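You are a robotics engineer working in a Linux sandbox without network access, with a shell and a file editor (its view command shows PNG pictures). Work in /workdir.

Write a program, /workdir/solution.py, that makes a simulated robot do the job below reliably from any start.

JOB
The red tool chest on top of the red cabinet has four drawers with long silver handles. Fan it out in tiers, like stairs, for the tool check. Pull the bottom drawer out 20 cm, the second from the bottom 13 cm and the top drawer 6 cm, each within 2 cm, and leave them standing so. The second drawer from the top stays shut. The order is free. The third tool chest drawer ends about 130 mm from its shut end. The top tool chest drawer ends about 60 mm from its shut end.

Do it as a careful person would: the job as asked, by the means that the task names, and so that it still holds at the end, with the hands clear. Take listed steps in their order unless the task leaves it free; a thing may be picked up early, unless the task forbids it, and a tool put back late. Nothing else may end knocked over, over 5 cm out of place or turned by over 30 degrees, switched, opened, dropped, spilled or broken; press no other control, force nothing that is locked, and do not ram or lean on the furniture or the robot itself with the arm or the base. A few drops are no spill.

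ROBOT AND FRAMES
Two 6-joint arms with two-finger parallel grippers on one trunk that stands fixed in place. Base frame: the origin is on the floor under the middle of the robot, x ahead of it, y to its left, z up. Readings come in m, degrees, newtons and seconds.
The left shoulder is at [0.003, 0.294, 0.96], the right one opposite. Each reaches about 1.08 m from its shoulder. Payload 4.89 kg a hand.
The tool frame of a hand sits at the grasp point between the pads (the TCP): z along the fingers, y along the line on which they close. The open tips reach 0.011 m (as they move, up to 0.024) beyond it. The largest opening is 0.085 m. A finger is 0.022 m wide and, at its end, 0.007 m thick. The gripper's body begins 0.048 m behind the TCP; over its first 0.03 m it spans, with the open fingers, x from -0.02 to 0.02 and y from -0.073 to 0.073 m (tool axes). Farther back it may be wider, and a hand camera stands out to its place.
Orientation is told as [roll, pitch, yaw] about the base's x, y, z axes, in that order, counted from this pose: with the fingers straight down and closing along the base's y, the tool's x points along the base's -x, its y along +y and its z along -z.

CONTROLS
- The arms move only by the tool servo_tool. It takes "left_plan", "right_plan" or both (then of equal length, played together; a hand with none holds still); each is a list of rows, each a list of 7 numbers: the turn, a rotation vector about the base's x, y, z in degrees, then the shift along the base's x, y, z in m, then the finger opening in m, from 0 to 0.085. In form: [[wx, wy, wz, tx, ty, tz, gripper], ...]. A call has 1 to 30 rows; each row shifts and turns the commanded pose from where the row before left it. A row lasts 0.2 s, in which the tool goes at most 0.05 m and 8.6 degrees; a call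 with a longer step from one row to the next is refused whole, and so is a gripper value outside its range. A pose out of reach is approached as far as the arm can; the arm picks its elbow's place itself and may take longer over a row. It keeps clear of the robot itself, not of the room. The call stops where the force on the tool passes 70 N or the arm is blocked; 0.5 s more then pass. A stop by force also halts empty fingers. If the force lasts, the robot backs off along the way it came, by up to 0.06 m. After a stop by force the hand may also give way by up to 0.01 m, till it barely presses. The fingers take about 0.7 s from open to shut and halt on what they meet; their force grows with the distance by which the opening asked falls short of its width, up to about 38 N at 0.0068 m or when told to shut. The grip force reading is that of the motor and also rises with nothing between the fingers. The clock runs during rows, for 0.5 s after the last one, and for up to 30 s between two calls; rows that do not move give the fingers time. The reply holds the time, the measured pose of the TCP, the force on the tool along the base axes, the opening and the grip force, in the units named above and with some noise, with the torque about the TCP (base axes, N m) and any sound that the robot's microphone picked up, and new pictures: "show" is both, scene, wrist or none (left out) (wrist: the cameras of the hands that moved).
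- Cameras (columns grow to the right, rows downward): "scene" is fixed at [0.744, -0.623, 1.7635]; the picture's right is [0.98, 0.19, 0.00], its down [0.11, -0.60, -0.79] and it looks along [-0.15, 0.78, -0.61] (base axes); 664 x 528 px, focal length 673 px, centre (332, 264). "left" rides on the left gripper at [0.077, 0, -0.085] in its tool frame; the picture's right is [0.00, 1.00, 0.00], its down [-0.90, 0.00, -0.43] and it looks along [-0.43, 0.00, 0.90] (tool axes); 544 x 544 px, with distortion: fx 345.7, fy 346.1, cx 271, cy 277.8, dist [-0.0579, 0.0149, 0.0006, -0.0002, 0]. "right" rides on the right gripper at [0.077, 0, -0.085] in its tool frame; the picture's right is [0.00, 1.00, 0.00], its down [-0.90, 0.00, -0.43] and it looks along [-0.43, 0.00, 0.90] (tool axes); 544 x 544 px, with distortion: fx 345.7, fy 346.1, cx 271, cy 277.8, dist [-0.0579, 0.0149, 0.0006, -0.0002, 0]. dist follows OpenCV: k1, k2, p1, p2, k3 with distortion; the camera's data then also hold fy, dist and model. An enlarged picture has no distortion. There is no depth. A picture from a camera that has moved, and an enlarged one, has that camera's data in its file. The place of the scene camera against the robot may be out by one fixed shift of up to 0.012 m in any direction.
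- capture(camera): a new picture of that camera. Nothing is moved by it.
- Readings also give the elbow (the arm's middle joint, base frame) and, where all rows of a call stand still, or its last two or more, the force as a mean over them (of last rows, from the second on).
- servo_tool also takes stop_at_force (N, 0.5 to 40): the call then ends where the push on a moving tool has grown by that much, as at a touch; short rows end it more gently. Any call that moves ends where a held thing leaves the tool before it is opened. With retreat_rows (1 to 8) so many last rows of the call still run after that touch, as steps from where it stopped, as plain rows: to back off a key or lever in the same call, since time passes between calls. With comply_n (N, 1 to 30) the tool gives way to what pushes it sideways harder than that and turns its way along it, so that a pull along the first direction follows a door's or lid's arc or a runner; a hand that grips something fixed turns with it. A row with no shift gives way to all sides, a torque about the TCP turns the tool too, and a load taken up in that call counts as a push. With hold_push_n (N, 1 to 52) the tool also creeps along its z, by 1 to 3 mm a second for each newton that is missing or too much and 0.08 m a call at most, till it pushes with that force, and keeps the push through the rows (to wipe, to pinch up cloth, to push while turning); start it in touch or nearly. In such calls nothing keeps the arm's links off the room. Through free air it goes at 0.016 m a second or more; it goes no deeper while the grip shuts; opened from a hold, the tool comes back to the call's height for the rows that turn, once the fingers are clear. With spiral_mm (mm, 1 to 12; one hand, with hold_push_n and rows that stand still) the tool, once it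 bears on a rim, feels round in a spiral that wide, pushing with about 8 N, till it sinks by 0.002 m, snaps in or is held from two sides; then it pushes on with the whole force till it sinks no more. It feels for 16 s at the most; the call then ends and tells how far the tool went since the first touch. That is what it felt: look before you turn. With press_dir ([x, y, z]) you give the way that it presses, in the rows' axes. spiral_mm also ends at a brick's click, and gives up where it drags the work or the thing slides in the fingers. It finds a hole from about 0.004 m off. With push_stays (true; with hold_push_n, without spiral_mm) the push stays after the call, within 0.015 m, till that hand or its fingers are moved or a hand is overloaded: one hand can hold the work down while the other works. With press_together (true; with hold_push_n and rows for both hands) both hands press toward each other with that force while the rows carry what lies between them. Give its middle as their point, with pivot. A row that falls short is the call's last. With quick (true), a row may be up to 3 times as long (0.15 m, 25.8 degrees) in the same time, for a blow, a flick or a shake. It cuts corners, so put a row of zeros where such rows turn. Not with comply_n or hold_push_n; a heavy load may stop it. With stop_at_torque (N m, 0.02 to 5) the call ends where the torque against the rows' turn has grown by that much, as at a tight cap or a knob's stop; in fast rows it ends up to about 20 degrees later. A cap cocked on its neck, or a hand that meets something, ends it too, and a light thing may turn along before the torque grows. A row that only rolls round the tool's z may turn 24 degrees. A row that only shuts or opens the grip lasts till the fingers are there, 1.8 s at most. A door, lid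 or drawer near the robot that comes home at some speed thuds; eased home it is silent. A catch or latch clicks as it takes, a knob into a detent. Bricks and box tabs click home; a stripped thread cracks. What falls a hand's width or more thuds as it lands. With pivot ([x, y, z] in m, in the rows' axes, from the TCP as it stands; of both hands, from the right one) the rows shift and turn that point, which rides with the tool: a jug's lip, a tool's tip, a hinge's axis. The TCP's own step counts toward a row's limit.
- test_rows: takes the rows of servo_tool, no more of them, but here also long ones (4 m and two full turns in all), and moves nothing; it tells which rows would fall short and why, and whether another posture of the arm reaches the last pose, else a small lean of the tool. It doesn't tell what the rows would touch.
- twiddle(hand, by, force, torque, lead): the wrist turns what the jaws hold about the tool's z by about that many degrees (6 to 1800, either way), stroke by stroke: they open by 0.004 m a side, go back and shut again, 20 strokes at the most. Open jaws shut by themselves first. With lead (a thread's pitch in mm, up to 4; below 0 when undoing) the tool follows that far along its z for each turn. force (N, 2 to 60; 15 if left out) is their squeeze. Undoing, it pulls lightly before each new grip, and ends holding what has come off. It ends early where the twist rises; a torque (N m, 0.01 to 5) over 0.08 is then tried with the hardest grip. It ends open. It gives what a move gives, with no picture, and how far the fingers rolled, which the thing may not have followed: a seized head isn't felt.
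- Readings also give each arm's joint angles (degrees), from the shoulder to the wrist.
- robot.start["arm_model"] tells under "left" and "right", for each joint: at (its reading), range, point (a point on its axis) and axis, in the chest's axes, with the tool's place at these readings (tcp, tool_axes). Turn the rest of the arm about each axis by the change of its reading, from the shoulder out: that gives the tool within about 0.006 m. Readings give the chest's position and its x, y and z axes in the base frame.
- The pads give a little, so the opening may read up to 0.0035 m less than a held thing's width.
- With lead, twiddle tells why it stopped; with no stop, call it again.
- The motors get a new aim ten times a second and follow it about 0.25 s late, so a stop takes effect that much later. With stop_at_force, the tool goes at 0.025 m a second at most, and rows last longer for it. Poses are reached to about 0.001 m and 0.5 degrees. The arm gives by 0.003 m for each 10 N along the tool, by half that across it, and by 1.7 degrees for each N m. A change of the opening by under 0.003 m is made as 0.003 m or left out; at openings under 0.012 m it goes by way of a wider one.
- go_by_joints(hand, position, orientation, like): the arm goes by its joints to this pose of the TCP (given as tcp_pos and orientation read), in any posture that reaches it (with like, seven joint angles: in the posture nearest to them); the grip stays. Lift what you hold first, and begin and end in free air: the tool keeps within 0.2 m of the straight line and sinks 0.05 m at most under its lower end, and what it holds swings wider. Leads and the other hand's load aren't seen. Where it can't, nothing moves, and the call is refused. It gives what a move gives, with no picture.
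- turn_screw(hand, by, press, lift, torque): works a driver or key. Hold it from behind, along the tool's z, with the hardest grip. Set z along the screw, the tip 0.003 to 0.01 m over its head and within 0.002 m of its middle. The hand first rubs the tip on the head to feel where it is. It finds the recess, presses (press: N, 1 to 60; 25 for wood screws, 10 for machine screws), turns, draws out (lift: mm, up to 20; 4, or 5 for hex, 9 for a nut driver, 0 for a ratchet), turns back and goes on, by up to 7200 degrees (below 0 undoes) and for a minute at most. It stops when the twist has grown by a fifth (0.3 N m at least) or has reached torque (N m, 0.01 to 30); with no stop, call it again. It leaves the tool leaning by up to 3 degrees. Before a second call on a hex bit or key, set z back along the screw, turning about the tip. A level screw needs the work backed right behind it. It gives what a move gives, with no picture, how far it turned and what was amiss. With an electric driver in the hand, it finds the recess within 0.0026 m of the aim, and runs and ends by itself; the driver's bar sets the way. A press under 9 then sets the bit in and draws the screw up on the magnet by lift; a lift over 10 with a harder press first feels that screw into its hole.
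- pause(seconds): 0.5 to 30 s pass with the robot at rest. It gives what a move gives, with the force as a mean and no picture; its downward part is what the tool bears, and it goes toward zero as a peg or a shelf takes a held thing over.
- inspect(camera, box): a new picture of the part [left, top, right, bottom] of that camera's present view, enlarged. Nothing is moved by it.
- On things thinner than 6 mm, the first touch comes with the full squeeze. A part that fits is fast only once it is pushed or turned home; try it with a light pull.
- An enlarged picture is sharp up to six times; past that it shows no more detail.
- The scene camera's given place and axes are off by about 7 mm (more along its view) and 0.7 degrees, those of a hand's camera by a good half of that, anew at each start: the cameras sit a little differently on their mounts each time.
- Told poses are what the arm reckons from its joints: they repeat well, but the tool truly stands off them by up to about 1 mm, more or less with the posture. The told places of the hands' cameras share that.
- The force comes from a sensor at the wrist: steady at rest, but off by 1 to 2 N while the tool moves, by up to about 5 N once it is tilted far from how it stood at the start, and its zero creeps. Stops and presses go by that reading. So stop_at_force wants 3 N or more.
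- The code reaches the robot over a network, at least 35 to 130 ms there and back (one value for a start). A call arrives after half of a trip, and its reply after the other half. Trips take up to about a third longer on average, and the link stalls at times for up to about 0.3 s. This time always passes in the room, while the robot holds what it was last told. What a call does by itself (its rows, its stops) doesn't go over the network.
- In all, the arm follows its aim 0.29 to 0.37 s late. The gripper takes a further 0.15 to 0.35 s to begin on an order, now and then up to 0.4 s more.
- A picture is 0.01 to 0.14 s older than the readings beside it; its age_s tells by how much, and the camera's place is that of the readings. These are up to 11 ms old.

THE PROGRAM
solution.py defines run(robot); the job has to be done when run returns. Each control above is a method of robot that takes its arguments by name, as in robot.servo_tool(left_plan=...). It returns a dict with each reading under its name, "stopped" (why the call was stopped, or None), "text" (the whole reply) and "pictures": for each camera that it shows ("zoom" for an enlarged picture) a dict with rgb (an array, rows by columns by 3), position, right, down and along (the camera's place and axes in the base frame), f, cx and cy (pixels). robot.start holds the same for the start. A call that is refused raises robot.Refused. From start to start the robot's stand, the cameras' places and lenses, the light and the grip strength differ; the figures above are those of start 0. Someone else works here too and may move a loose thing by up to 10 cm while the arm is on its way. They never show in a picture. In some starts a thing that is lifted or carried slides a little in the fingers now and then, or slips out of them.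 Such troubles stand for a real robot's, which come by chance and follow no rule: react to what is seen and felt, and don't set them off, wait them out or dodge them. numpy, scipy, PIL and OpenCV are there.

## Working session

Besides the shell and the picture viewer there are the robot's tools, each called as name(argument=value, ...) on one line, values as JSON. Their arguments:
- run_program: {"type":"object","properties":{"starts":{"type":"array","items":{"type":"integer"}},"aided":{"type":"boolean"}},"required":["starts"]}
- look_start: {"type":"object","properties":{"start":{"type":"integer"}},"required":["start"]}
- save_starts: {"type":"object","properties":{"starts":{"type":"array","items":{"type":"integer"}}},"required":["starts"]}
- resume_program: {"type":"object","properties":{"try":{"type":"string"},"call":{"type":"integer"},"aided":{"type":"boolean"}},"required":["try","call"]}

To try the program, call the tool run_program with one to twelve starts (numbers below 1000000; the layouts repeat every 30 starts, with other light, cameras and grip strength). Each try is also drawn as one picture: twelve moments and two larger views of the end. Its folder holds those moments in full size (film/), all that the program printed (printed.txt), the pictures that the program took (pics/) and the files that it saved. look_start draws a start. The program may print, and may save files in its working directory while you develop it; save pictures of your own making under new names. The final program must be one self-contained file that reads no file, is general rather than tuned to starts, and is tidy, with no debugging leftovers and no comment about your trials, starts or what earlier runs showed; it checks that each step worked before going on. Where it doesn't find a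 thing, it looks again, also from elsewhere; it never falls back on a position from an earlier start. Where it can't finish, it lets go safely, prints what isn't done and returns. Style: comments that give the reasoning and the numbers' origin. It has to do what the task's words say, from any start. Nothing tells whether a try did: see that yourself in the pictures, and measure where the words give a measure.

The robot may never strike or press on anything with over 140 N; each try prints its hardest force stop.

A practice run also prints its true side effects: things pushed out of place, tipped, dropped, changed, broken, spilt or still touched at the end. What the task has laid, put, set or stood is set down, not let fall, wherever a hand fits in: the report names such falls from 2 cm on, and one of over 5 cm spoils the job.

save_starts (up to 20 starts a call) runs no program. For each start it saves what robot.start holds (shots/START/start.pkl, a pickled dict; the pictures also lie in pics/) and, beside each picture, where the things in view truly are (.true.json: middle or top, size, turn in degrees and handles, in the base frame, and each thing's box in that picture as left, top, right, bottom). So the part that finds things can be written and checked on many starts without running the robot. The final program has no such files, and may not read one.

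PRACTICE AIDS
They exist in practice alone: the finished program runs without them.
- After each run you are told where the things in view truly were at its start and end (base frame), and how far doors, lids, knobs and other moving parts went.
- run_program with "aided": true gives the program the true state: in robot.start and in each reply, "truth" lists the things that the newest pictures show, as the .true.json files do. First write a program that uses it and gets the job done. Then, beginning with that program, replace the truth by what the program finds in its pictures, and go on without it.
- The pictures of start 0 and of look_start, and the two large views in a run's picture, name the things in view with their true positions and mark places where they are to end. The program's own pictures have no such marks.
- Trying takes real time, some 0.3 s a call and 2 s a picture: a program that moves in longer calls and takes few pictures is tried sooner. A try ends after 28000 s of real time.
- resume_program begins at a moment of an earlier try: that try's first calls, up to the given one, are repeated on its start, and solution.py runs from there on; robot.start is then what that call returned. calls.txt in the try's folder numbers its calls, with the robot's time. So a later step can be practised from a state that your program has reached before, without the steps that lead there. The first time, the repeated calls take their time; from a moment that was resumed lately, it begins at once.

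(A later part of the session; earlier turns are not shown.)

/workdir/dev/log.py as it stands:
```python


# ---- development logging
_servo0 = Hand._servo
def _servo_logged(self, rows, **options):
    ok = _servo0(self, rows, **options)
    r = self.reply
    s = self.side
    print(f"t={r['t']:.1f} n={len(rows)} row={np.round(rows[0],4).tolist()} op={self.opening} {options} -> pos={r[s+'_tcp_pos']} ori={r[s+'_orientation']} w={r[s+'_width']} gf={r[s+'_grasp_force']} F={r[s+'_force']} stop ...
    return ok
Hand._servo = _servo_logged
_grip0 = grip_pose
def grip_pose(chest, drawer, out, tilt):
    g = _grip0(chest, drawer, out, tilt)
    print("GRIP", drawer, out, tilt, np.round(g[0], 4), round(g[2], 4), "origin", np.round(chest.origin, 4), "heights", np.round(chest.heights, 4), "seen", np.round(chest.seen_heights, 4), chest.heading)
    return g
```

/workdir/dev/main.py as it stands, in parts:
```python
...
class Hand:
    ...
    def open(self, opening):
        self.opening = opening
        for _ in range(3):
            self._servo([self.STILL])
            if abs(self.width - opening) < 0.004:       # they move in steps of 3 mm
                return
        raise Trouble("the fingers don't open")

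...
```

```bash
cd /workdir && python3 - <<'EOF'
import json,glob,collections
d=collections.defaultdict(list)
for s in range(30):
    f=glob.glob(f'shots/{s}/**/*scene*.true.json',recursive=True)[0]
    j=json.load(open(f))
    things=j if isinstance(j,list) else j.get('things',j)
    t=[t for t in things if 'bottom' in t['name']][0]
    d[round(t['middle'][0],2)].append(s)
print(dict(d))
EOF
```

```text
Traceback (most recent call last):
  File "<stdin>", line 8, in <module>
KeyError: 'middle'
```

View /workdir/runs/016_start214/film.png

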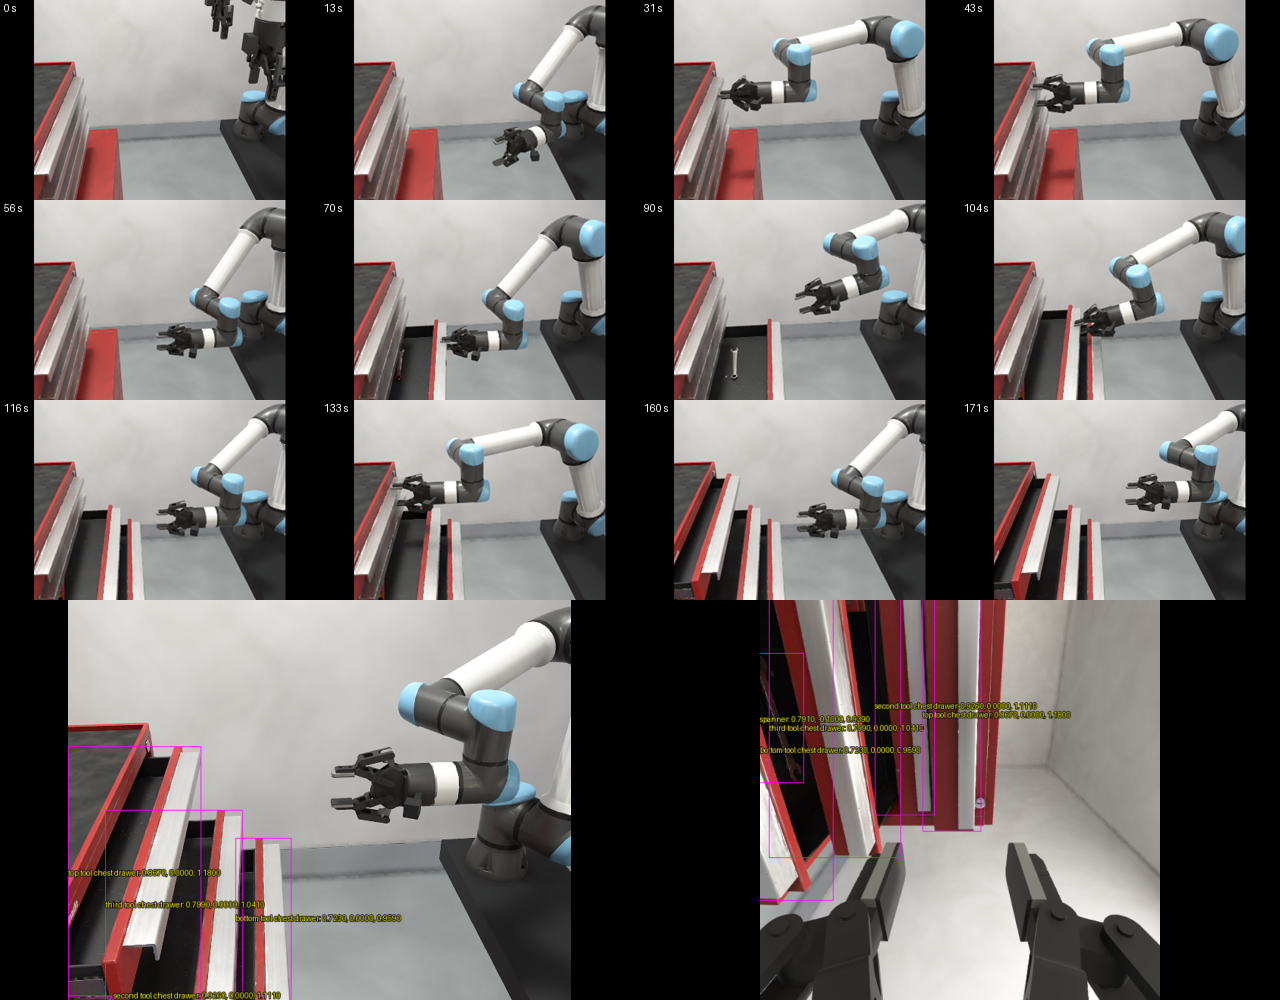

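```bash
cd /workdir && python3 - <<'EOF'
import json,glob,collections
d=collections.defaultdict(list)
for s in range(30):
    f=glob.glob(f'shots/{s}/**/*scene*.true.json',recursive=True)[0]
    j=json.load(open(f))
    things=j if isinstance(j,list) else j.get('things',j)
    t=[t for t in things if 'bottom' in t['name']][0]
    if s==0: print(t)
    k=[v for v in t.values() if isinstance(v,list) and len(v)==3 and isinstance(v[0],float)][0]
    d[round(k[0],2)].append(s)
print(dict(d))
EOF
```

```text
{'name': 'bottom tool chest drawer', 'centre': [1.022, 0.0, 0.959], 'handles': [[0.918, 0.0, 0.993]], 'moves': 'slides', 'axis': [-1.0, 0.0, 0.0], 'now': 0.0, 'shut_open': [0.0, 0.215], 'box': [525, 329, 548, 528]}
{1.02: [0, 3, 6, 9, 12, 15, 18, 21], 0.92: [1, 4, 7, 10, 13, 16, 19, 22, 24], 0.97: [2, 5, 8, 11, 14, 17, 20, 23, 25, 26, 27, 28, 29]}
```

run_program(starts=[30006,60009,90012,120015,150018,180021,210000,240003,270007,300016,330019,360022])

```text
start 30006: the program ran to its end; ended at 165 s after 95 calls; force stops 0; side effects: none; picture: runs/017_start30006/film.png
truly, at the start (base frame, m): bottom tool chest drawer middle [1.022, 0.0, 0.959], slid to 0.0 (shut 0.0, open 0.215); third tool chest drawer middle [1.026, 0.0, 1.041], slid to 0.0 (shut 0.0, open 0.215); top tool chest drawer middle [1.026, 0.0, 1.18], slid to 0.0 (shut 0.0, open 0.215)
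truly, at the end (base frame, m): bottom tool chest drawer middle [0.823, 0.0, 0.959], slid to 0.1997 (shut 0.0, open 0.215); third tool chest drawer middle [0.898, 0.0, 1.041], slid to 0.1277 (shut 0.0, open 0.215); top tool chest drawer middle [0.967, 0.0, 1.18], slid to 0.0588 (shut 0.0, open 0.215); spanner middle [0.89, -0.1, 0.939], turned -84.0 degrees; second tool chest drawer middle [1.026, 0.0, 1.111], slid to 0.0 (shut 0.0, open 0.215); hex key set middle [0.962, 0.1, 1.04], turned -78.0 degrees
truly, parts that move: bottom tool chest drawer slides from 0 (shut) to 215 (open) mm: 0 at the start, 0 to 199.7 on the way, 199.7 at the end; third tool chest drawer slides from 0 (shut) to 215 (open) mm: 0 at the start, 0 to 127.7 on the way, 127.7 at the end; top tool chest drawer slides from 0 (shut) to 215 (open) mm: 0 at the start, 0 to 58.8 on the way, 58.8 at the end; second tool chest drawer slides from 0 (shut) to 215 (open) mm: 0 at the start, 0 to 0 on the way, 0 at the end
done: bottom drawer last seen 19.9 cm out, wanted 20 cm.
done: third drawer last seen 12.8 cm out, wanted 13 cm.
done: second drawer last seen 0.2 cm out, wanted 0 cm.
done: top drawer last seen 5.8 cm out, wanted 6 cm.

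start 60009: the program ran to its end; ended at 183 s after 106 calls; force stops 0; side effects: none; picture: runs/017_start60009/film.png
truly, at the start (base frame, m): bottom tool chest drawer middle [1.022, 0.0, 0.959], slid to 0.0 (shut 0.0, open 0.215); third tool chest drawer middle [1.026, 0.0, 1.041], slid to 0.0 (shut 0.0, open 0.215); top tool chest drawer middle [1.026, 0.0, 1.18], slid to 0.0 (shut 0.0, open 0.215)
truly, at the end (base frame, m): bottom tool chest drawer middle [0.823, 0.0, 0.959], slid to 0.1995 (shut 0.0, open 0.215); third tool chest drawer middle [0.895, 0.0, 1.041], slid to 0.1305 (shut 0.0, open 0.215); top tool chest drawer middle [0.967, 0.0, 1.18], slid to 0.0589 (shut 0.0, open 0.215); spanner middle [0.891, -0.1, 0.939], turned -84.0 degrees; second tool chest drawer middle [1.026, 0.0, 1.111], slid to 0.0 (shut 0.0, open 0.215); hex key set middle [0.959, 0.1, 1.04], turned -78.0 degrees
truly, parts that move: bottom tool chest drawer slides from 0 (shut) to 215 (open) mm: 0 at the start, 0 to 199.5 on the way, 199.5 at the end; third tool chest drawer slides from 0 (shut) to 215 (open) mm: 0 at the start, 0 to 130.5 on the way, 130.5 at the end; top tool chest drawer slides from 0 (shut) to 215 (open) mm: 0 at the start, 0 to 58.9 on the way, 58.9 at the end; second tool chest drawer slides from 0 (shut) to 215 (open) mm: 0 at the start, 0 to 0 on the way, 0 at the end
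done: bottom drawer last seen 19.9 cm out, wanted 20 cm.
done: third drawer last seen 13.1 cm out, wanted 13 cm.
done: second drawer last seen 0.0 cm out, wanted 0 cm.
done: top drawer last seen 6.0 cm out, wanted 6 cm.

start 90012: the program ran to its end; ended at 161 s after 95 calls; force stops 0; side effects: none; picture: runs/017_start90012/film.png
truly, at the start (base frame, m): bottom tool chest drawer middle [1.022, 0.0, 0.959], slid to 0.0 (shut 0.0, open 0.215); third tool chest drawer middle [1.026, 0.0, 1.041], slid to 0.0 (shut 0.0, open 0.215); top tool chest drawer middle [1.026, 0.0, 1.18], slid to 0.0 (shut 0.0, open 0.215)
truly, at the end (base frame, m): bottom tool chest drawer middle [0.822, 0.0, 0.959], slid to 0.1999 (shut 0.0, open 0.215); third tool chest drawer middle [0.898, 0.0, 1.041], slid to 0.1278 (shut 0.0, open 0.215); top tool chest drawer middle [0.967, 0.0, 1.18], slid to 0.0586 (shut 0.0, open 0.215); spanner middle [0.89, -0.1, 0.939], turned -84.0 degrees; second tool chest drawer middle [1.026, 0.0, 1.111], slid to 0.0 (shut 0.0, open 0.215); hex key set middle [0.962, 0.1, 1.04], turned -78.0 degrees
truly, parts that move: bottom tool chest drawer slides from 0 (shut) to 215 (open) mm: 0 at the start, 0 to 199.9 on the way, 199.9 at the end; third tool chest drawer slides from 0 (shut) to 215 (open) mm: 0 at the start, 0 to 127.8 on the way, 127.8 at the end; top tool chest drawer slides from 0 (shut) to 215 (open) mm: 0 at the start, 0 to 58.6 on the way, 58.6 at the end; second tool chest drawer slides from 0 (shut) to 215 (open) mm: 0 at the start, 0 to 0 on the way, 0 at the end
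done: bottom drawer last seen 19.5 cm out, wanted 20 cm.
done: third drawer last seen 12.5 cm out, wanted 13 cm.
done: second drawer last seen -0.1 cm out, wanted 0 cm.
done: top drawer last seen 5.6 cm out, wanted 6 cm.

start 120015: the program ran to its end; ended at 165 s after 95 calls; force stops 0; side effects: none; picture: runs/017_start120015/film.png
truly, at the start (base frame, m): bottom tool chest drawer middle [1.022, 0.0, 0.959], slid to 0.0 (shut 0.0, open 0.215); third tool chest drawer middle [1.026, 0.0, 1.041], slid to 0.0 (shut 0.0, open 0.215); top tool chest drawer middle [1.026, 0.0, 1.18], slid to 0.0 (shut 0.0, open 0.215)
truly, at the end (base frame, m): bottom tool chest drawer middle [0.822, 0.0, 0.959], slid to 0.1999 (shut 0.0, open 0.215); third tool chest drawer middle [0.898, 0.0, 1.041], slid to 0.1274 (shut 0.0, open 0.215); top tool chest drawer middle [0.966, 0.0, 1.18], slid to 0.0592 (shut 0.0, open 0.215); spanner middle [0.89, -0.1, 0.939], turned -84.0 degrees; second tool chest drawer middle [1.026, 0.0, 1.111], slid to 0.0 (shut 0.0, open 0.215)
truly, parts that move: bottom tool chest drawer slides from 0 (shut) to 215 (open) mm: 0 at the start, 0 to 199.9 on the way, 199.9 at the end; third tool chest drawer slides from 0 (shut) to 215 (open) mm: 0 at the start, 0 to 127.4 on the way, 127.4 at the end; top tool chest drawer slides from 0 (shut) to 215 (open) mm: 0 at the start, 0 to 59.2 on the way, 59.2 at the end; second tool chest drawer slides from 0 (shut) to 215 (open) mm: 0 at the start, 0 to 0 on the way, 0 at the end
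done: bottom drawer last seen 20.0 cm out, wanted 20 cm.
done: third drawer last seen 12.8 cm out, wanted 13 cm.
done: second drawer last seen 0.1 cm out, wanted 0 cm.
done: top drawer last seen 6.1 cm out, wanted 6 cm.

start 150018: the program ran to its end; ended at 167 s after 95 calls; force stops 0; side effects: none; picture: runs/017_start150018/film.png
truly, at the start (base frame, m): bottom tool chest drawer middle [1.022, 0.0, 0.959], slid to 0.0 (shut 0.0, open 0.215); third tool chest drawer middle [1.026, 0.0, 1.041], slid to 0.0 (shut 0.0, open 0.215); top tool chest drawer middle [1.026, 0.0, 1.18], slid to 0.0 (shut 0.0, open 0.215)
truly, at the end (base frame, m): bottom tool chest drawer middle [0.823, 0.0, 0.959], slid to 0.1993 (shut 0.0, open 0.215); third tool chest drawer middle [0.899, 0.0, 1.041], slid to 0.1271 (shut 0.0, open 0.215); top tool chest drawer middle [0.967, 0.0, 1.18], slid to 0.0589 (shut 0.0, open 0.215); spanner middle [0.891, -0.1, 0.939], turned -84.0 degrees; second tool chest drawer middle [1.026, 0.0, 1.111], slid to 0.0 (shut 0.0, open 0.215); hex key set middle [0.963, 0.1, 1.04], turned -78.0 degrees
truly, parts that move: bottom tool chest drawer slides from 0 (shut) to 215 (open) mm: 0 at the start, 0 to 199.3 on the way, 199.3 at the end; third tool chest drawer slides from 0 (shut) to 215 (open) mm: 0 at the start, 0 to 127.1 on the way, 127.1 at the end; top tool chest drawer slides from 0 (shut) to 215 (open) mm: 0 at the start, 0 to 58.9 on the way, 58.9 at the end; second tool chest drawer slides from 0 (shut) to 215 (open) mm: 0 at the start, 0 to 0 on the way, 0 at the end
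done: bottom drawer last seen 20.0 cm out, wanted 20 cm.
done: third drawer last seen 12.9 cm out, wanted 13 cm.
done: second drawer last seen 0.2 cm out, wanted 0 cm.
done: top drawer last seen 6.1 cm out, wanted 6 cm.

start 180021: the program ran to its end; ended at 168 s after 95 calls; force stops 0; side effects: none; picture: runs/017_start180021/film.png
truly, at the start (base frame, m): bottom tool chest drawer middle [1.022, 0.0, 0.959], slid to 0.0 (shut 0.0, open 0.215); third tool chest drawer middle [1.026, 0.0, 1.041], slid to 0.0 (shut 0.0, open 0.215); top tool chest drawer middle [1.026, 0.0, 1.18], slid to 0.0 (shut 0.0, open 0.215)
truly, at the end (base frame, m): bottom tool chest drawer middle [0.823, 0.0, 0.959], slid to 0.1994 (shut 0.0, open 0.215); third tool chest drawer middle [0.898, 0.0, 1.041], slid to 0.1277 (shut 0.0, open 0.215); top tool chest drawer middle [0.966, 0.0, 1.18], slid to 0.0596 (shut 0.0, open 0.215); spanner middle [0.891, -0.1, 0.939], turned -84.0 degrees; second tool chest drawer middle [1.026, 0.0, 1.111], slid to 0.0 (shut 0.0, open 0.215); hex key set middle [0.962, 0.1, 1.04], turned -78.0 degrees
truly, parts that move: bottom tool chest drawer slides from 0 (shut) to 215 (open) mm: 0 at the start, 0 to 199.4 on the way, 199.4 at the end; third tool chest drawer slides from 0 (shut) to 215 (open) mm: 0 at the start, 0 to 127.7 on the way, 127.7 at the end; top tool chest drawer slides from 0 (shut) to 215 (open) mm: 0 at the start, 0 to 59.6 on the way, 59.6 at the end; second tool chest drawer slides from 0 (shut) to 215 (open) mm: 0 at the start, 0 to 0 on the way, 0 at the end
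done: bottom drawer last seen 19.7 cm out, wanted 20 cm.
done: third drawer last seen 12.7 cm out, wanted 13 cm.
done: second drawer last seen 0.1 cm out, wanted 0 cm.
done: top drawer last seen 5.8 cm out, wanted 6 cm.

start 210000: the program ran to its end; ended at 161 s after 95 calls; force stops 0; side effects: none; picture: runs/017_start210000/film.png
truly, at the start (base frame, m): bottom tool chest drawer middle [1.022, 0.0, 0.959], slid to 0.0 (shut 0.0, open 0.215); third tool chest drawer middle [1.026, 0.0, 1.041], slid to 0.0 (shut 0.0, open 0.215); top tool chest drawer middle [1.026, 0.0, 1.18], slid to 0.0 (shut 0.0, open 0.215)
truly, at the end (base frame, m): bottom tool chest drawer middle [0.823, 0.0, 0.959], slid to 0.1998 (shut 0.0, open 0.215); third tool chest drawer middle [0.898, 0.0, 1.041], slid to 0.1275 (shut 0.0, open 0.215); top tool chest drawer middle [0.967, 0.0, 1.18], slid to 0.0587 (shut 0.0, open 0.215); spanner middle [0.89, -0.1, 0.939], turned -84.0 degrees; second tool chest drawer middle [1.026, 0.0, 1.111], slid to 0.0 (shut 0.0, open 0.215); hex key set middle [0.963, 0.1, 1.04], turned -78.0 degrees
truly, parts that move: bottom tool chest drawer slides from 0 (shut) to 215 (open) mm: 0 at the start, 0 to 199.8 on the way, 199.8 at the end; third tool chest drawer slides from 0 (shut) to 215 (open) mm: 0 at the start, 0 to 127.5 on the way, 127.5 at the end; top tool chest drawer slides from 0 (shut) to 215 (open) mm: 0 at the start, 0 to 58.7 on the way, 58.7 at the end; second tool chest drawer slides from 0 (shut) to 215 (open) mm: 0 at the start, 0 to 0 on the way, 0 at the end
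done: bottom drawer last seen 19.7 cm out, wanted 20 cm.
done: third drawer last seen 12.6 cm out, wanted 13 cm.
done: second drawer last seen -0.2 cm out, wanted 0 cm.
done: top drawer last seen 5.7 cm out, wanted 6 cm.

start 240003: the program ran to its end; ended at 168 s after 97 calls; force stops 0; side effects: none; picture: runs/017_start240003/film.png
truly, at the start (base frame, m): bottom tool chest drawer middle [1.022, 0.0, 0.959], slid to 0.0 (shut 0.0, open 0.215); third tool chest drawer middle [1.026, 0.0, 1.041], slid to 0.0 (shut 0.0, open 0.215); top tool chest drawer middle [1.026, 0.0, 1.18], slid to 0.0 (shut 0.0, open 0.215)
truly, at the end (base frame, m): bottom tool chest drawer middle [0.823, 0.0, 0.959], slid to 0.1996 (shut 0.0, open 0.215); third tool chest drawer middle [0.898, 0.0, 1.041], slid to 0.1276 (shut 0.0, open 0.215); top tool chest drawer middle [0.968, 0.0, 1.18], slid to 0.0582 (shut 0.0, open 0.215); spanner middle [0.89, -0.1, 0.939], turned -84.0 degrees; second tool chest drawer middle [1.026, 0.0, 1.111], slid to 0.0 (shut 0.0, open 0.215)
truly, parts that move: bottom tool chest drawer slides from 0 (shut) to 215 (open) mm: 0 at the start, 0 to 199.6 on the way, 199.6 at the end; third tool chest drawer slides from 0 (shut) to 215 (open) mm: 0 at the start, 0 to 127.6 on the way, 127.6 at the end; top tool chest drawer slides from 0 (shut) to 215 (open) mm: 0 at the start, 0 to 58.2 on the way, 58.2 at the end; second tool chest drawer slides from 0 (shut) to 215 (open) mm: 0 at the start, 0 to 0 on the way, 0 at the end
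done: bottom drawer last seen 19.9 cm out, wanted 20 cm.
done: third drawer last seen 12.7 cm out, wanted 13 cm.
done: second drawer last seen 0.0 cm out, wanted 0 cm.
done: top drawer last seen 5.8 cm out, wanted 6 cm.

start 270007: the program ran to its end; ended at 158 s after 95 calls; force stops 0; side effects: none; picture: runs/017_start270007/film.png
truly, at the start (base frame, m): bottom tool chest drawer middle [0.922, 0.0, 0.959], slid to 0.0 (shut 0.0, open 0.215); third tool chest drawer middle [0.926, 0.0, 1.041], slid to 0.0 (shut 0.0, open 0.215); top tool chest drawer middle [0.926, 0.0, 1.18], slid to 0.0 (shut 0.0, open 0.215)
truly, at the end (base frame, m): bottom tool chest drawer middle [0.723, 0.0, 0.959], slid to 0.199 (shut 0.0, open 0.215); third tool chest drawer middle [0.799, 0.0, 1.041], slid to 0.1272 (shut 0.0, open 0.215); top tool chest drawer middle [0.868, 0.0, 1.18], slid to 0.0577 (shut 0.0, open 0.215); spanner middle [0.791, -0.1, 0.939], turned -84.0 degrees; second tool chest drawer middle [0.926, 0.0, 1.111], slid to 0.0 (shut 0.0, open 0.215); hex key set middle [0.863, 0.1, 1.04], turned -78.0 degrees
truly, parts that move: bottom tool chest drawer slides from 0 (shut) to 215 (open) mm: 0 at the start, 0 to 199 on the way, 199 at the end; third tool chest drawer slides from 0 (shut) to 215 (open) mm: 0 at the start, 0 to 127.2 on the way, 127.2 at the end; top tool chest drawer slides from 0 (shut) to 215 (open) mm: 0 at the start, 0 to 57.7 on the way, 57.7 at the end; second tool chest drawer slides from 0 (shut) to 215 (open) mm: 0 at the start, 0 to 0 on the way, 0 at the end
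done: bottom drawer last seen 19.7 cm out, wanted 20 cm.
done: third drawer last seen 12.5 cm out, wanted 13 cm.
done: second drawer last seen -0.2 cm out, wanted 0 cm.
done: top drawer last seen 5.5 cm out, wanted 6 cm.

start 300016: the program ran to its end; ended at 166 s after 95 calls; force stops 0; side effects: none; picture: runs/017_start300016/film.png
truly, at the start (base frame, m): bottom tool chest drawer middle [0.922, 0.0, 0.959], slid to 0.0 (shut 0.0, open 0.215); third tool chest drawer middle [0.926, 0.0, 1.041], slid to 0.0 (shut 0.0, open 0.215); top tool chest drawer middle [0.926, 0.0, 1.18], slid to 0.0 (shut 0.0, open 0.215)
truly, at the end (base frame, m): bottom tool chest drawer middle [0.722, 0.0, 0.959], slid to 0.1999 (shut 0.0, open 0.215); third tool chest drawer middle [0.798, 0.0, 1.041], slid to 0.128 (shut 0.0, open 0.215); top tool chest drawer middle [0.866, 0.0, 1.18], slid to 0.0593 (shut 0.0, open 0.215); spanner middle [0.79, -0.1, 0.939], turned -84.0 degrees; second tool chest drawer middle [0.926, 0.0, 1.111], slid to 0.0 (shut 0.0, open 0.215); hex key set middle [0.862, 0.1, 1.04], turned -78.0 degrees
truly, parts that move: bottom tool chest drawer slides from 0 (shut) to 215 (open) mm: 0 at the start, 0 to 199.9 on the way, 199.9 at the end; third tool chest drawer slides from 0 (shut) to 215 (open) mm: 0 at the start, 0 to 128 on the way, 128 at the end; top tool chest drawer slides from 0 (shut) to 215 (open) mm: 0 at the start, 0 to 59.3 on the way, 59.3 at the end; second tool chest drawer slides from 0 (shut) to 215 (open) mm: 0 at the start, 0 to 0 on the way, 0 at the end
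done: bottom drawer last seen 20.1 cm out, wanted 20 cm.
done: third drawer last seen 12.9 cm out, wanted 13 cm.
done: second drawer last seen 0.2 cm out, wanted 0 cm.
done: top drawer last seen 6.1 cm out, wanted 6 cm.

start 330019: the program ran to its end; ended at 171 s after 95 calls; force stops 0; side effects: none; picture: runs/017_start330019/film.png
truly, at the start (base frame, m): bottom tool chest drawer middle [0.922, 0.0, 0.959], slid to 0.0 (shut 0.0, open 0.215); third tool chest drawer middle [0.926, 0.0, 1.041], slid to 0.0 (shut 0.0, open 0.215); top tool chest drawer middle [0.926, 0.0, 1.18], slid to 0.0 (shut 0.0, open 0.215)
truly, at the end (base frame, m): bottom tool chest drawer middle [0.724, 0.0, 0.959], slid to 0.1986 (shut 0.0, open 0.215); third tool chest drawer middle [0.797, 0.0, 1.041], slid to 0.1285 (shut 0.0, open 0.215); top tool chest drawer middle [0.866, 0.0, 1.18], slid to 0.0595 (shut 0.0, open 0.215); spanner middle [0.791, -0.1, 0.939], turned -84.0 degrees; second tool chest drawer middle [0.926, 0.0, 1.111], slid to 0.0 (shut 0.0, open 0.215); hex key set middle [0.862, 0.1, 1.04], turned -78.0 degrees
truly, parts that move: bottom tool chest drawer slides from 0 (shut) to 215 (open) mm: 0 at the start, 0 to 198.6 on the way, 198.6 at the end; third tool chest drawer slides from 0 (shut) to 215 (open) mm: 0 at the start, 0 to 128.5 on the way, 128.5 at the end; top tool chest drawer slides from 0 (shut) to 215 (open) mm: 0 at the start, 0 to 59.5 on the way, 59.5 at the end; second tool chest drawer slides from 0 (shut) to 215 (open) mm: 0 at the start, 0 to 0 on the way, 0 at the end
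done: bottom drawer last seen 19.8 cm out, wanted 20 cm.
done: third drawer last seen 12.9 cm out, wanted 13 cm.
done: second drawer last seen 0.1 cm out, wanted 0 cm.
done: top drawer last seen 5.8 cm out, wanted 6 cm.

start 360022: the program ran to its end; ended at 166 s after 95 calls; force stops 0; side effects: none; picture: runs/017_start360022/film.png
truly, at the start (base frame, m): bottom tool chest drawer middle [0.922, 0.0, 0.959], slid to 0.0 (shut 0.0, open 0.215); third tool chest drawer middle [0.926, 0.0, 1.041], slid to 0.0 (shut 0.0, open 0.215); top tool chest drawer middle [0.926, 0.0, 1.18], slid to 0.0 (shut 0.0, open 0.215)
truly, at the end (base frame, m): bottom tool chest drawer middle [0.723, 0.0, 0.959], slid to 0.1989 (shut 0.0, open 0.215); third tool chest drawer middle [0.798, 0.0, 1.041], slid to 0.1275 (shut 0.0, open 0.215); top tool chest drawer middle [0.868, 0.0, 1.18], slid to 0.0582 (shut 0.0, open 0.215); spanner middle [0.791, -0.1, 0.939], turned -84.0 degrees; second tool chest drawer middle [0.926, 0.0, 1.111], slid to 0.0 (shut 0.0, open 0.215); hex key set middle [0.862, 0.1, 1.04], turned -78.0 degrees
truly, parts that move: bottom tool chest drawer slides from 0 (shut) to 215 (open) mm: 0 at the start, 0 to 198.9 on the way, 198.9 at the end; third tool chest drawer slides from 0 (shut) to 215 (open) mm: 0 at the start, 0 to 127.5 on the way, 127.5 at the end; top tool chest drawer slides from 0 (shut) to 215 (open) mm: 0 at the start, 0 to 58.2 on the way, 58.2 at the end; second tool chest drawer slides from 0 (shut) to 215 (open) mm: 0 at the start, 0 to 0 on the way, 0 at the end
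done: bottom drawer last seen 19.4 cm out, wanted 20 cm.
done: third drawer last seen 12.4 cm out, wanted 13 cm.
done: second drawer last seen -0.1 cm out, wanted 0 cm.
done: top drawer last seen 5.5 cm out, wanted 6 cm.
```

```bash
cd /workdir && awk '{printf "%s:%s(%.1f) ", $1,$2,$2-p; p=$2}' runs/017_start60009/calls.txt | fold -w 200; echo; cat dev/main.py dev/log.py > solution.py
```

```text
1:2.5(2.5) 2:7.0(4.5) 3:7.9(0.9) 4:9.1(1.2) 5:11.0(1.9) 6:12.1(1.1) 7:14.3(2.2) 8:15.4(1.1) 9:16.8(1.4) 10:17.9(1.1) 11:19.1(1.2) 12:21.0(1.9) 13:23.3(2.3) 14:28.0(4.7) 15:29.5(1.5) 16:31.0(1.5) 17:31
.9(0.9) 18:34.8(2.9) 19:39.4(4.6) 20:40.9(1.5) 21:43.2(2.3) 22:45.5(2.3) 23:48.0(2.5) 24:49.1(1.1) 25:50.3(1.2) 26:51.4(1.1) 27:52.4(1.0) 28:53.3(0.9) 29:55.6(2.3) 30:58.7(3.1) 31:60.2(1.5) 32:67.0(6.
8) 33:69.9(2.9) 34:71.6(1.7) 35:73.9(2.3) 36:75.0(1.1) 37:76.2(1.2) 38:77.3(1.1) 39:78.5(1.2) 40:79.6(1.1) 41:80.6(1.0) 42:81.7(1.1) 43:83.1(1.4) 44:84.2(1.1) 45:85.6(1.4) 46:86.5(0.9) 47:89.0(2.5) 48
:92.3(3.3) 49:94.5(2.2) 50:100.6(6.1) 51:102.3(1.7) 52:104.8(2.5) 53:106.3(1.5) 54:107.9(1.6) 55:109.0(1.1) 56:110.3(1.3) 57:111.5(1.2) 58:112.5(1.0) 59:113.6(1.1) 60:114.9(1.3) 61:116.0(1.1) 62:117.0
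(1.0) 63:118.1(1.1) 64:119.5(1.4) 65:120.6(1.1) 66:121.6(1.0) 67:122.5(0.9) 68:124.8(2.3) 69:127.9(3.1) 70:129.0(1.1) 71:131.6(2.6) 72:133.9(2.3) 73:135.1(1.2) 74:136.2(1.1) 75:137.5(1.3) 76:138.7(1.2
) 77:139.7(1.0) 78:140.6(0.9) 79:142.9(2.3) 80:146.0(3.1) 81:148.1(2.1) 82:151.3(3.2) 83:152.6(1.3) 84:154.9(2.3) 85:156.9(2.0) 86:158.0(1.1) 87:159.1(1.1) 88:160.4(1.3) 89:161.6(1.2) 90:164.1(2.5) 91
:165.2(1.1) 92:166.4(1.2) 93:167.5(1.1) 94:168.6(1.1) 95:169.8(1.2) 96:171.1(1.3) 97:172.2(1.1) 98:173.2(1.0) 99:174.3(1.1) 100:175.7(1.4) 101:176.8(1.1) 102:177.8(1.0) 103:178.9(1.1) 104:180.2(1.3) 1
05:181.3(1.1) 106:182.5(1.2) 
```

View /workdir/runs/017_start60009/film.png

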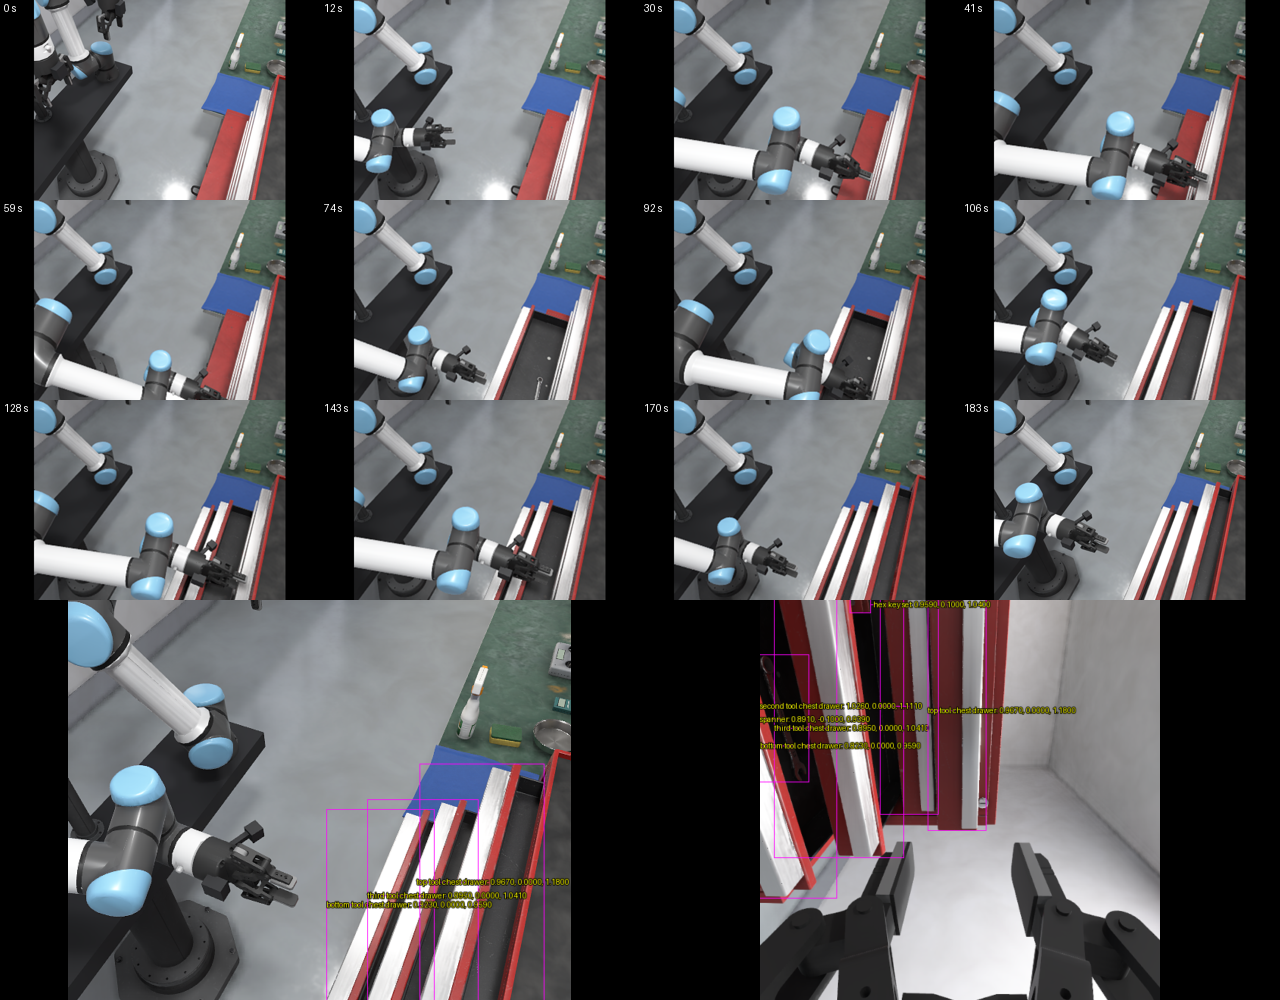

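run_program(starts=[60009], aided=true)

```text
start 60009: the program ran to its end; ended at 165 s after 95 calls; force stops 0; side effects: none; picture: runs/018_start60009/film.png
truly, at the start (base frame, m): bottom tool chest drawer middle [1.022, 0.0, 0.959], slid to 0.0 (shut 0.0, open 0.215); third tool chest drawer middle [1.026, 0.0, 1.041], slid to 0.0 (shut 0.0, open 0.215); top tool chest drawer middle [1.026, 0.0, 1.18], slid to 0.0 (shut 0.0, open 0.215)
truly, at the end (base frame, m): bottom tool chest drawer middle [0.823, 0.0, 0.959], slid to 0.1993 (shut 0.0, open 0.215); third tool chest drawer middle [0.898, 0.0, 1.041], slid to 0.1282 (shut 0.0, open 0.215); top tool chest drawer middle [0.965, 0.0, 1.18], slid to 0.0602 (shut 0.0, open 0.215); spanner middle [0.891, -0.1, 0.939], turned -84.0 degrees; second tool chest drawer middle [1.026, 0.0, 1.111], slid to 0.0 (shut 0.0, open 0.215); hex key set middle [0.962, 0.1, 1.04], turned -78.0 degrees
truly, parts that move: bottom tool chest drawer slides from 0 (shut) to 215 (open) mm: 0 at the start, 0 to 199.3 on the way, 199.3 at the end; third tool chest drawer slides from 0 (shut) to 215 (open) mm: 0 at the start, 0 to 128.2 on the way, 128.2 at the end; top tool chest drawer slides from 0 (shut) to 215 (open) mm: 0 at the start, 0 to 60.2 on the way, 60.2 at the end; second tool chest drawer slides from 0 (shut) to 215 (open) mm: 0 at the start, 0 to 0 on the way, 0 at the end
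os=[0.6367, -0.1316, 1.014] ori=[90.1, 0.2, -90.1] w=0.0504 gf=0.0 F=[0.3, -2.8, 2.4] stop=None
t=150.6 n=1 row=[0.0, 0.0, 0.0, 0.0, 0.0, 0.0099] op=0.05 {} -> pos=[0.6365, -0.1317, 1.0243] ori=[90.1, 0.2, -90.1] w=0.0504 gf=0.1 F=[-0.1, -2.9, 2.3] stop=None
t=151.7 n=2 row=[0.0, 0.0, 0.0, 0.0, 0.0, 0.0] op=0.05 {'show': 'wrist'} -> pos=[0.6364, -0.1317, 1.0239] ori=[90.1, 0.2, -90.1] w=0.0504 gf=0.0 F=[-0.3, -3.0, 2.0] stop=None
t=153.1 n=3 row=[0.0, 0.0, 0.0, 0.0, 0.0, 0.02] op=0.05 {} -> pos=[0.6362, -0.1317, 1.0843] ori=[90.1, 0.2, -90.1] w=0.0504 gf=0.1 F=[0.0, -2.6, 2.0] stop=None
t=154.2 n=2 row=[0.0, 0.0, 0.0, 0.0, 0.0, 0.0] op=0.05 {'show': 'wrist'} -> pos=[0.6363, -0.1317, 1.0839] ori=[90.1, 0.2, -90.1] w=0.0504 gf=0.1 F=[0.0, -2.7, 2.1] stop=None
t=155.2 n=1 row=[0.0, 0.0, 0.0, 0.0, 0.0, 0.0102] op=0.05 {} -> pos=[0.6364, -0.1317, 1.0943] ori=[90.1, 0.2, -90.1] w=0.0504 gf=0.0 F=[0.1, -2.8, 2.3] stop=None
t=156.3 n=2 row=[0.0, 0.0, 0.0, 0.0, 0.0, 0.0] op=0.05 {'show': 'wrist'} -> pos=[0.6364, -0.1317, 1.0941] ori=[90.1, 0.2, -90.1] w=0.0504 gf=0.1 F=[-0.1, -2.6, 2.3] stop=None
t=157.7 n=3 row=[0.0, 0.0, 0.0, 0.0, 0.0, 0.02] op=0.05 {} -> pos=[0.6363, -0.1316, 1.1543] ori=[90.1, 0.2, -90.1] w=0.0504 gf=0.0 F=[-0.4, -2.7, 1.7] stop=None
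t=158.8 n=2 row=[0.0, 0.0, 0.0, 0.0, 0.0, 0.0] op=0.05 {'show': 'wrist'} -> pos=[0.6363, -0.1315, 1.1542] ori=[90.1, 0.2, -90.1] w=0.0504 gf=0.0 F=[-0.4, -2.9, 1.8] stop=None
t=159.7 n=1 row=[0.0, 0.0, 0.0, 0.0, 0.0, 0.0097] op=0.05 {} -> pos=[0.6363, -0.1316, 1.1636] ori=[90.1, 0.2, -90.1] w=0.0504 gf=0.2 F=[-0.7, -3.1, 2.2] stop=None
t=160.8 n=2 row=[0.0, 0.0, 0.0, 0.0, 0.0, 0.0] op=0.05 {'show': 'wrist'} -> pos=[0.6364, -0.1316, 1.1634] ori=[90.1, 0.2, -90.1] w=0.0504 gf=0.1 F=[-0.6, -3.0, 2.2] stop=None
t=162.2 n=3 row=[0.0, 0.0, 0.0, 0.0, 0.0, 0.02] op=0.05 {} -> pos=[0.6364, -0.1315, 1.2239] ori=[90.1, 0.2, -90.1] w=0.0504 gf=0.0 F=[0.1, -2.7, 2.7] stop=None
t=163.3 n=2 row=[0.0, 0.0, 0.0, 0.0, 0.0, 0.0] op=0.05 {'show': 'wrist'} -> pos=[0.6364, -0.1314, 1.2236] ori=[90.1, 0.2, -90.1] w=0.0504 gf=0.1 F=[-0.2, -2.3, 2.6] stop=None
t=164.5 n=2 row=[0.0, 0.0, 0.0, -0.015, 0.0, -0.0169] op=0.05 {} -> pos=[0.607, -0.1321, 1.1896] ori=[90.2, 0.2, -90.1] w=0.0504 gf=0.1 F=[0.6, -2.7, 2.6] stop=None
done: bottom drawer last seen 19.9 cm out, wanted 20 cm.
done: third drawer last seen 12.9 cm out, wanted 13 cm.
done: second drawer last seen -0.1 cm out, wanted 0 cm.
done: top drawer last seen 6.1 cm out, wanted 6 cm.
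```

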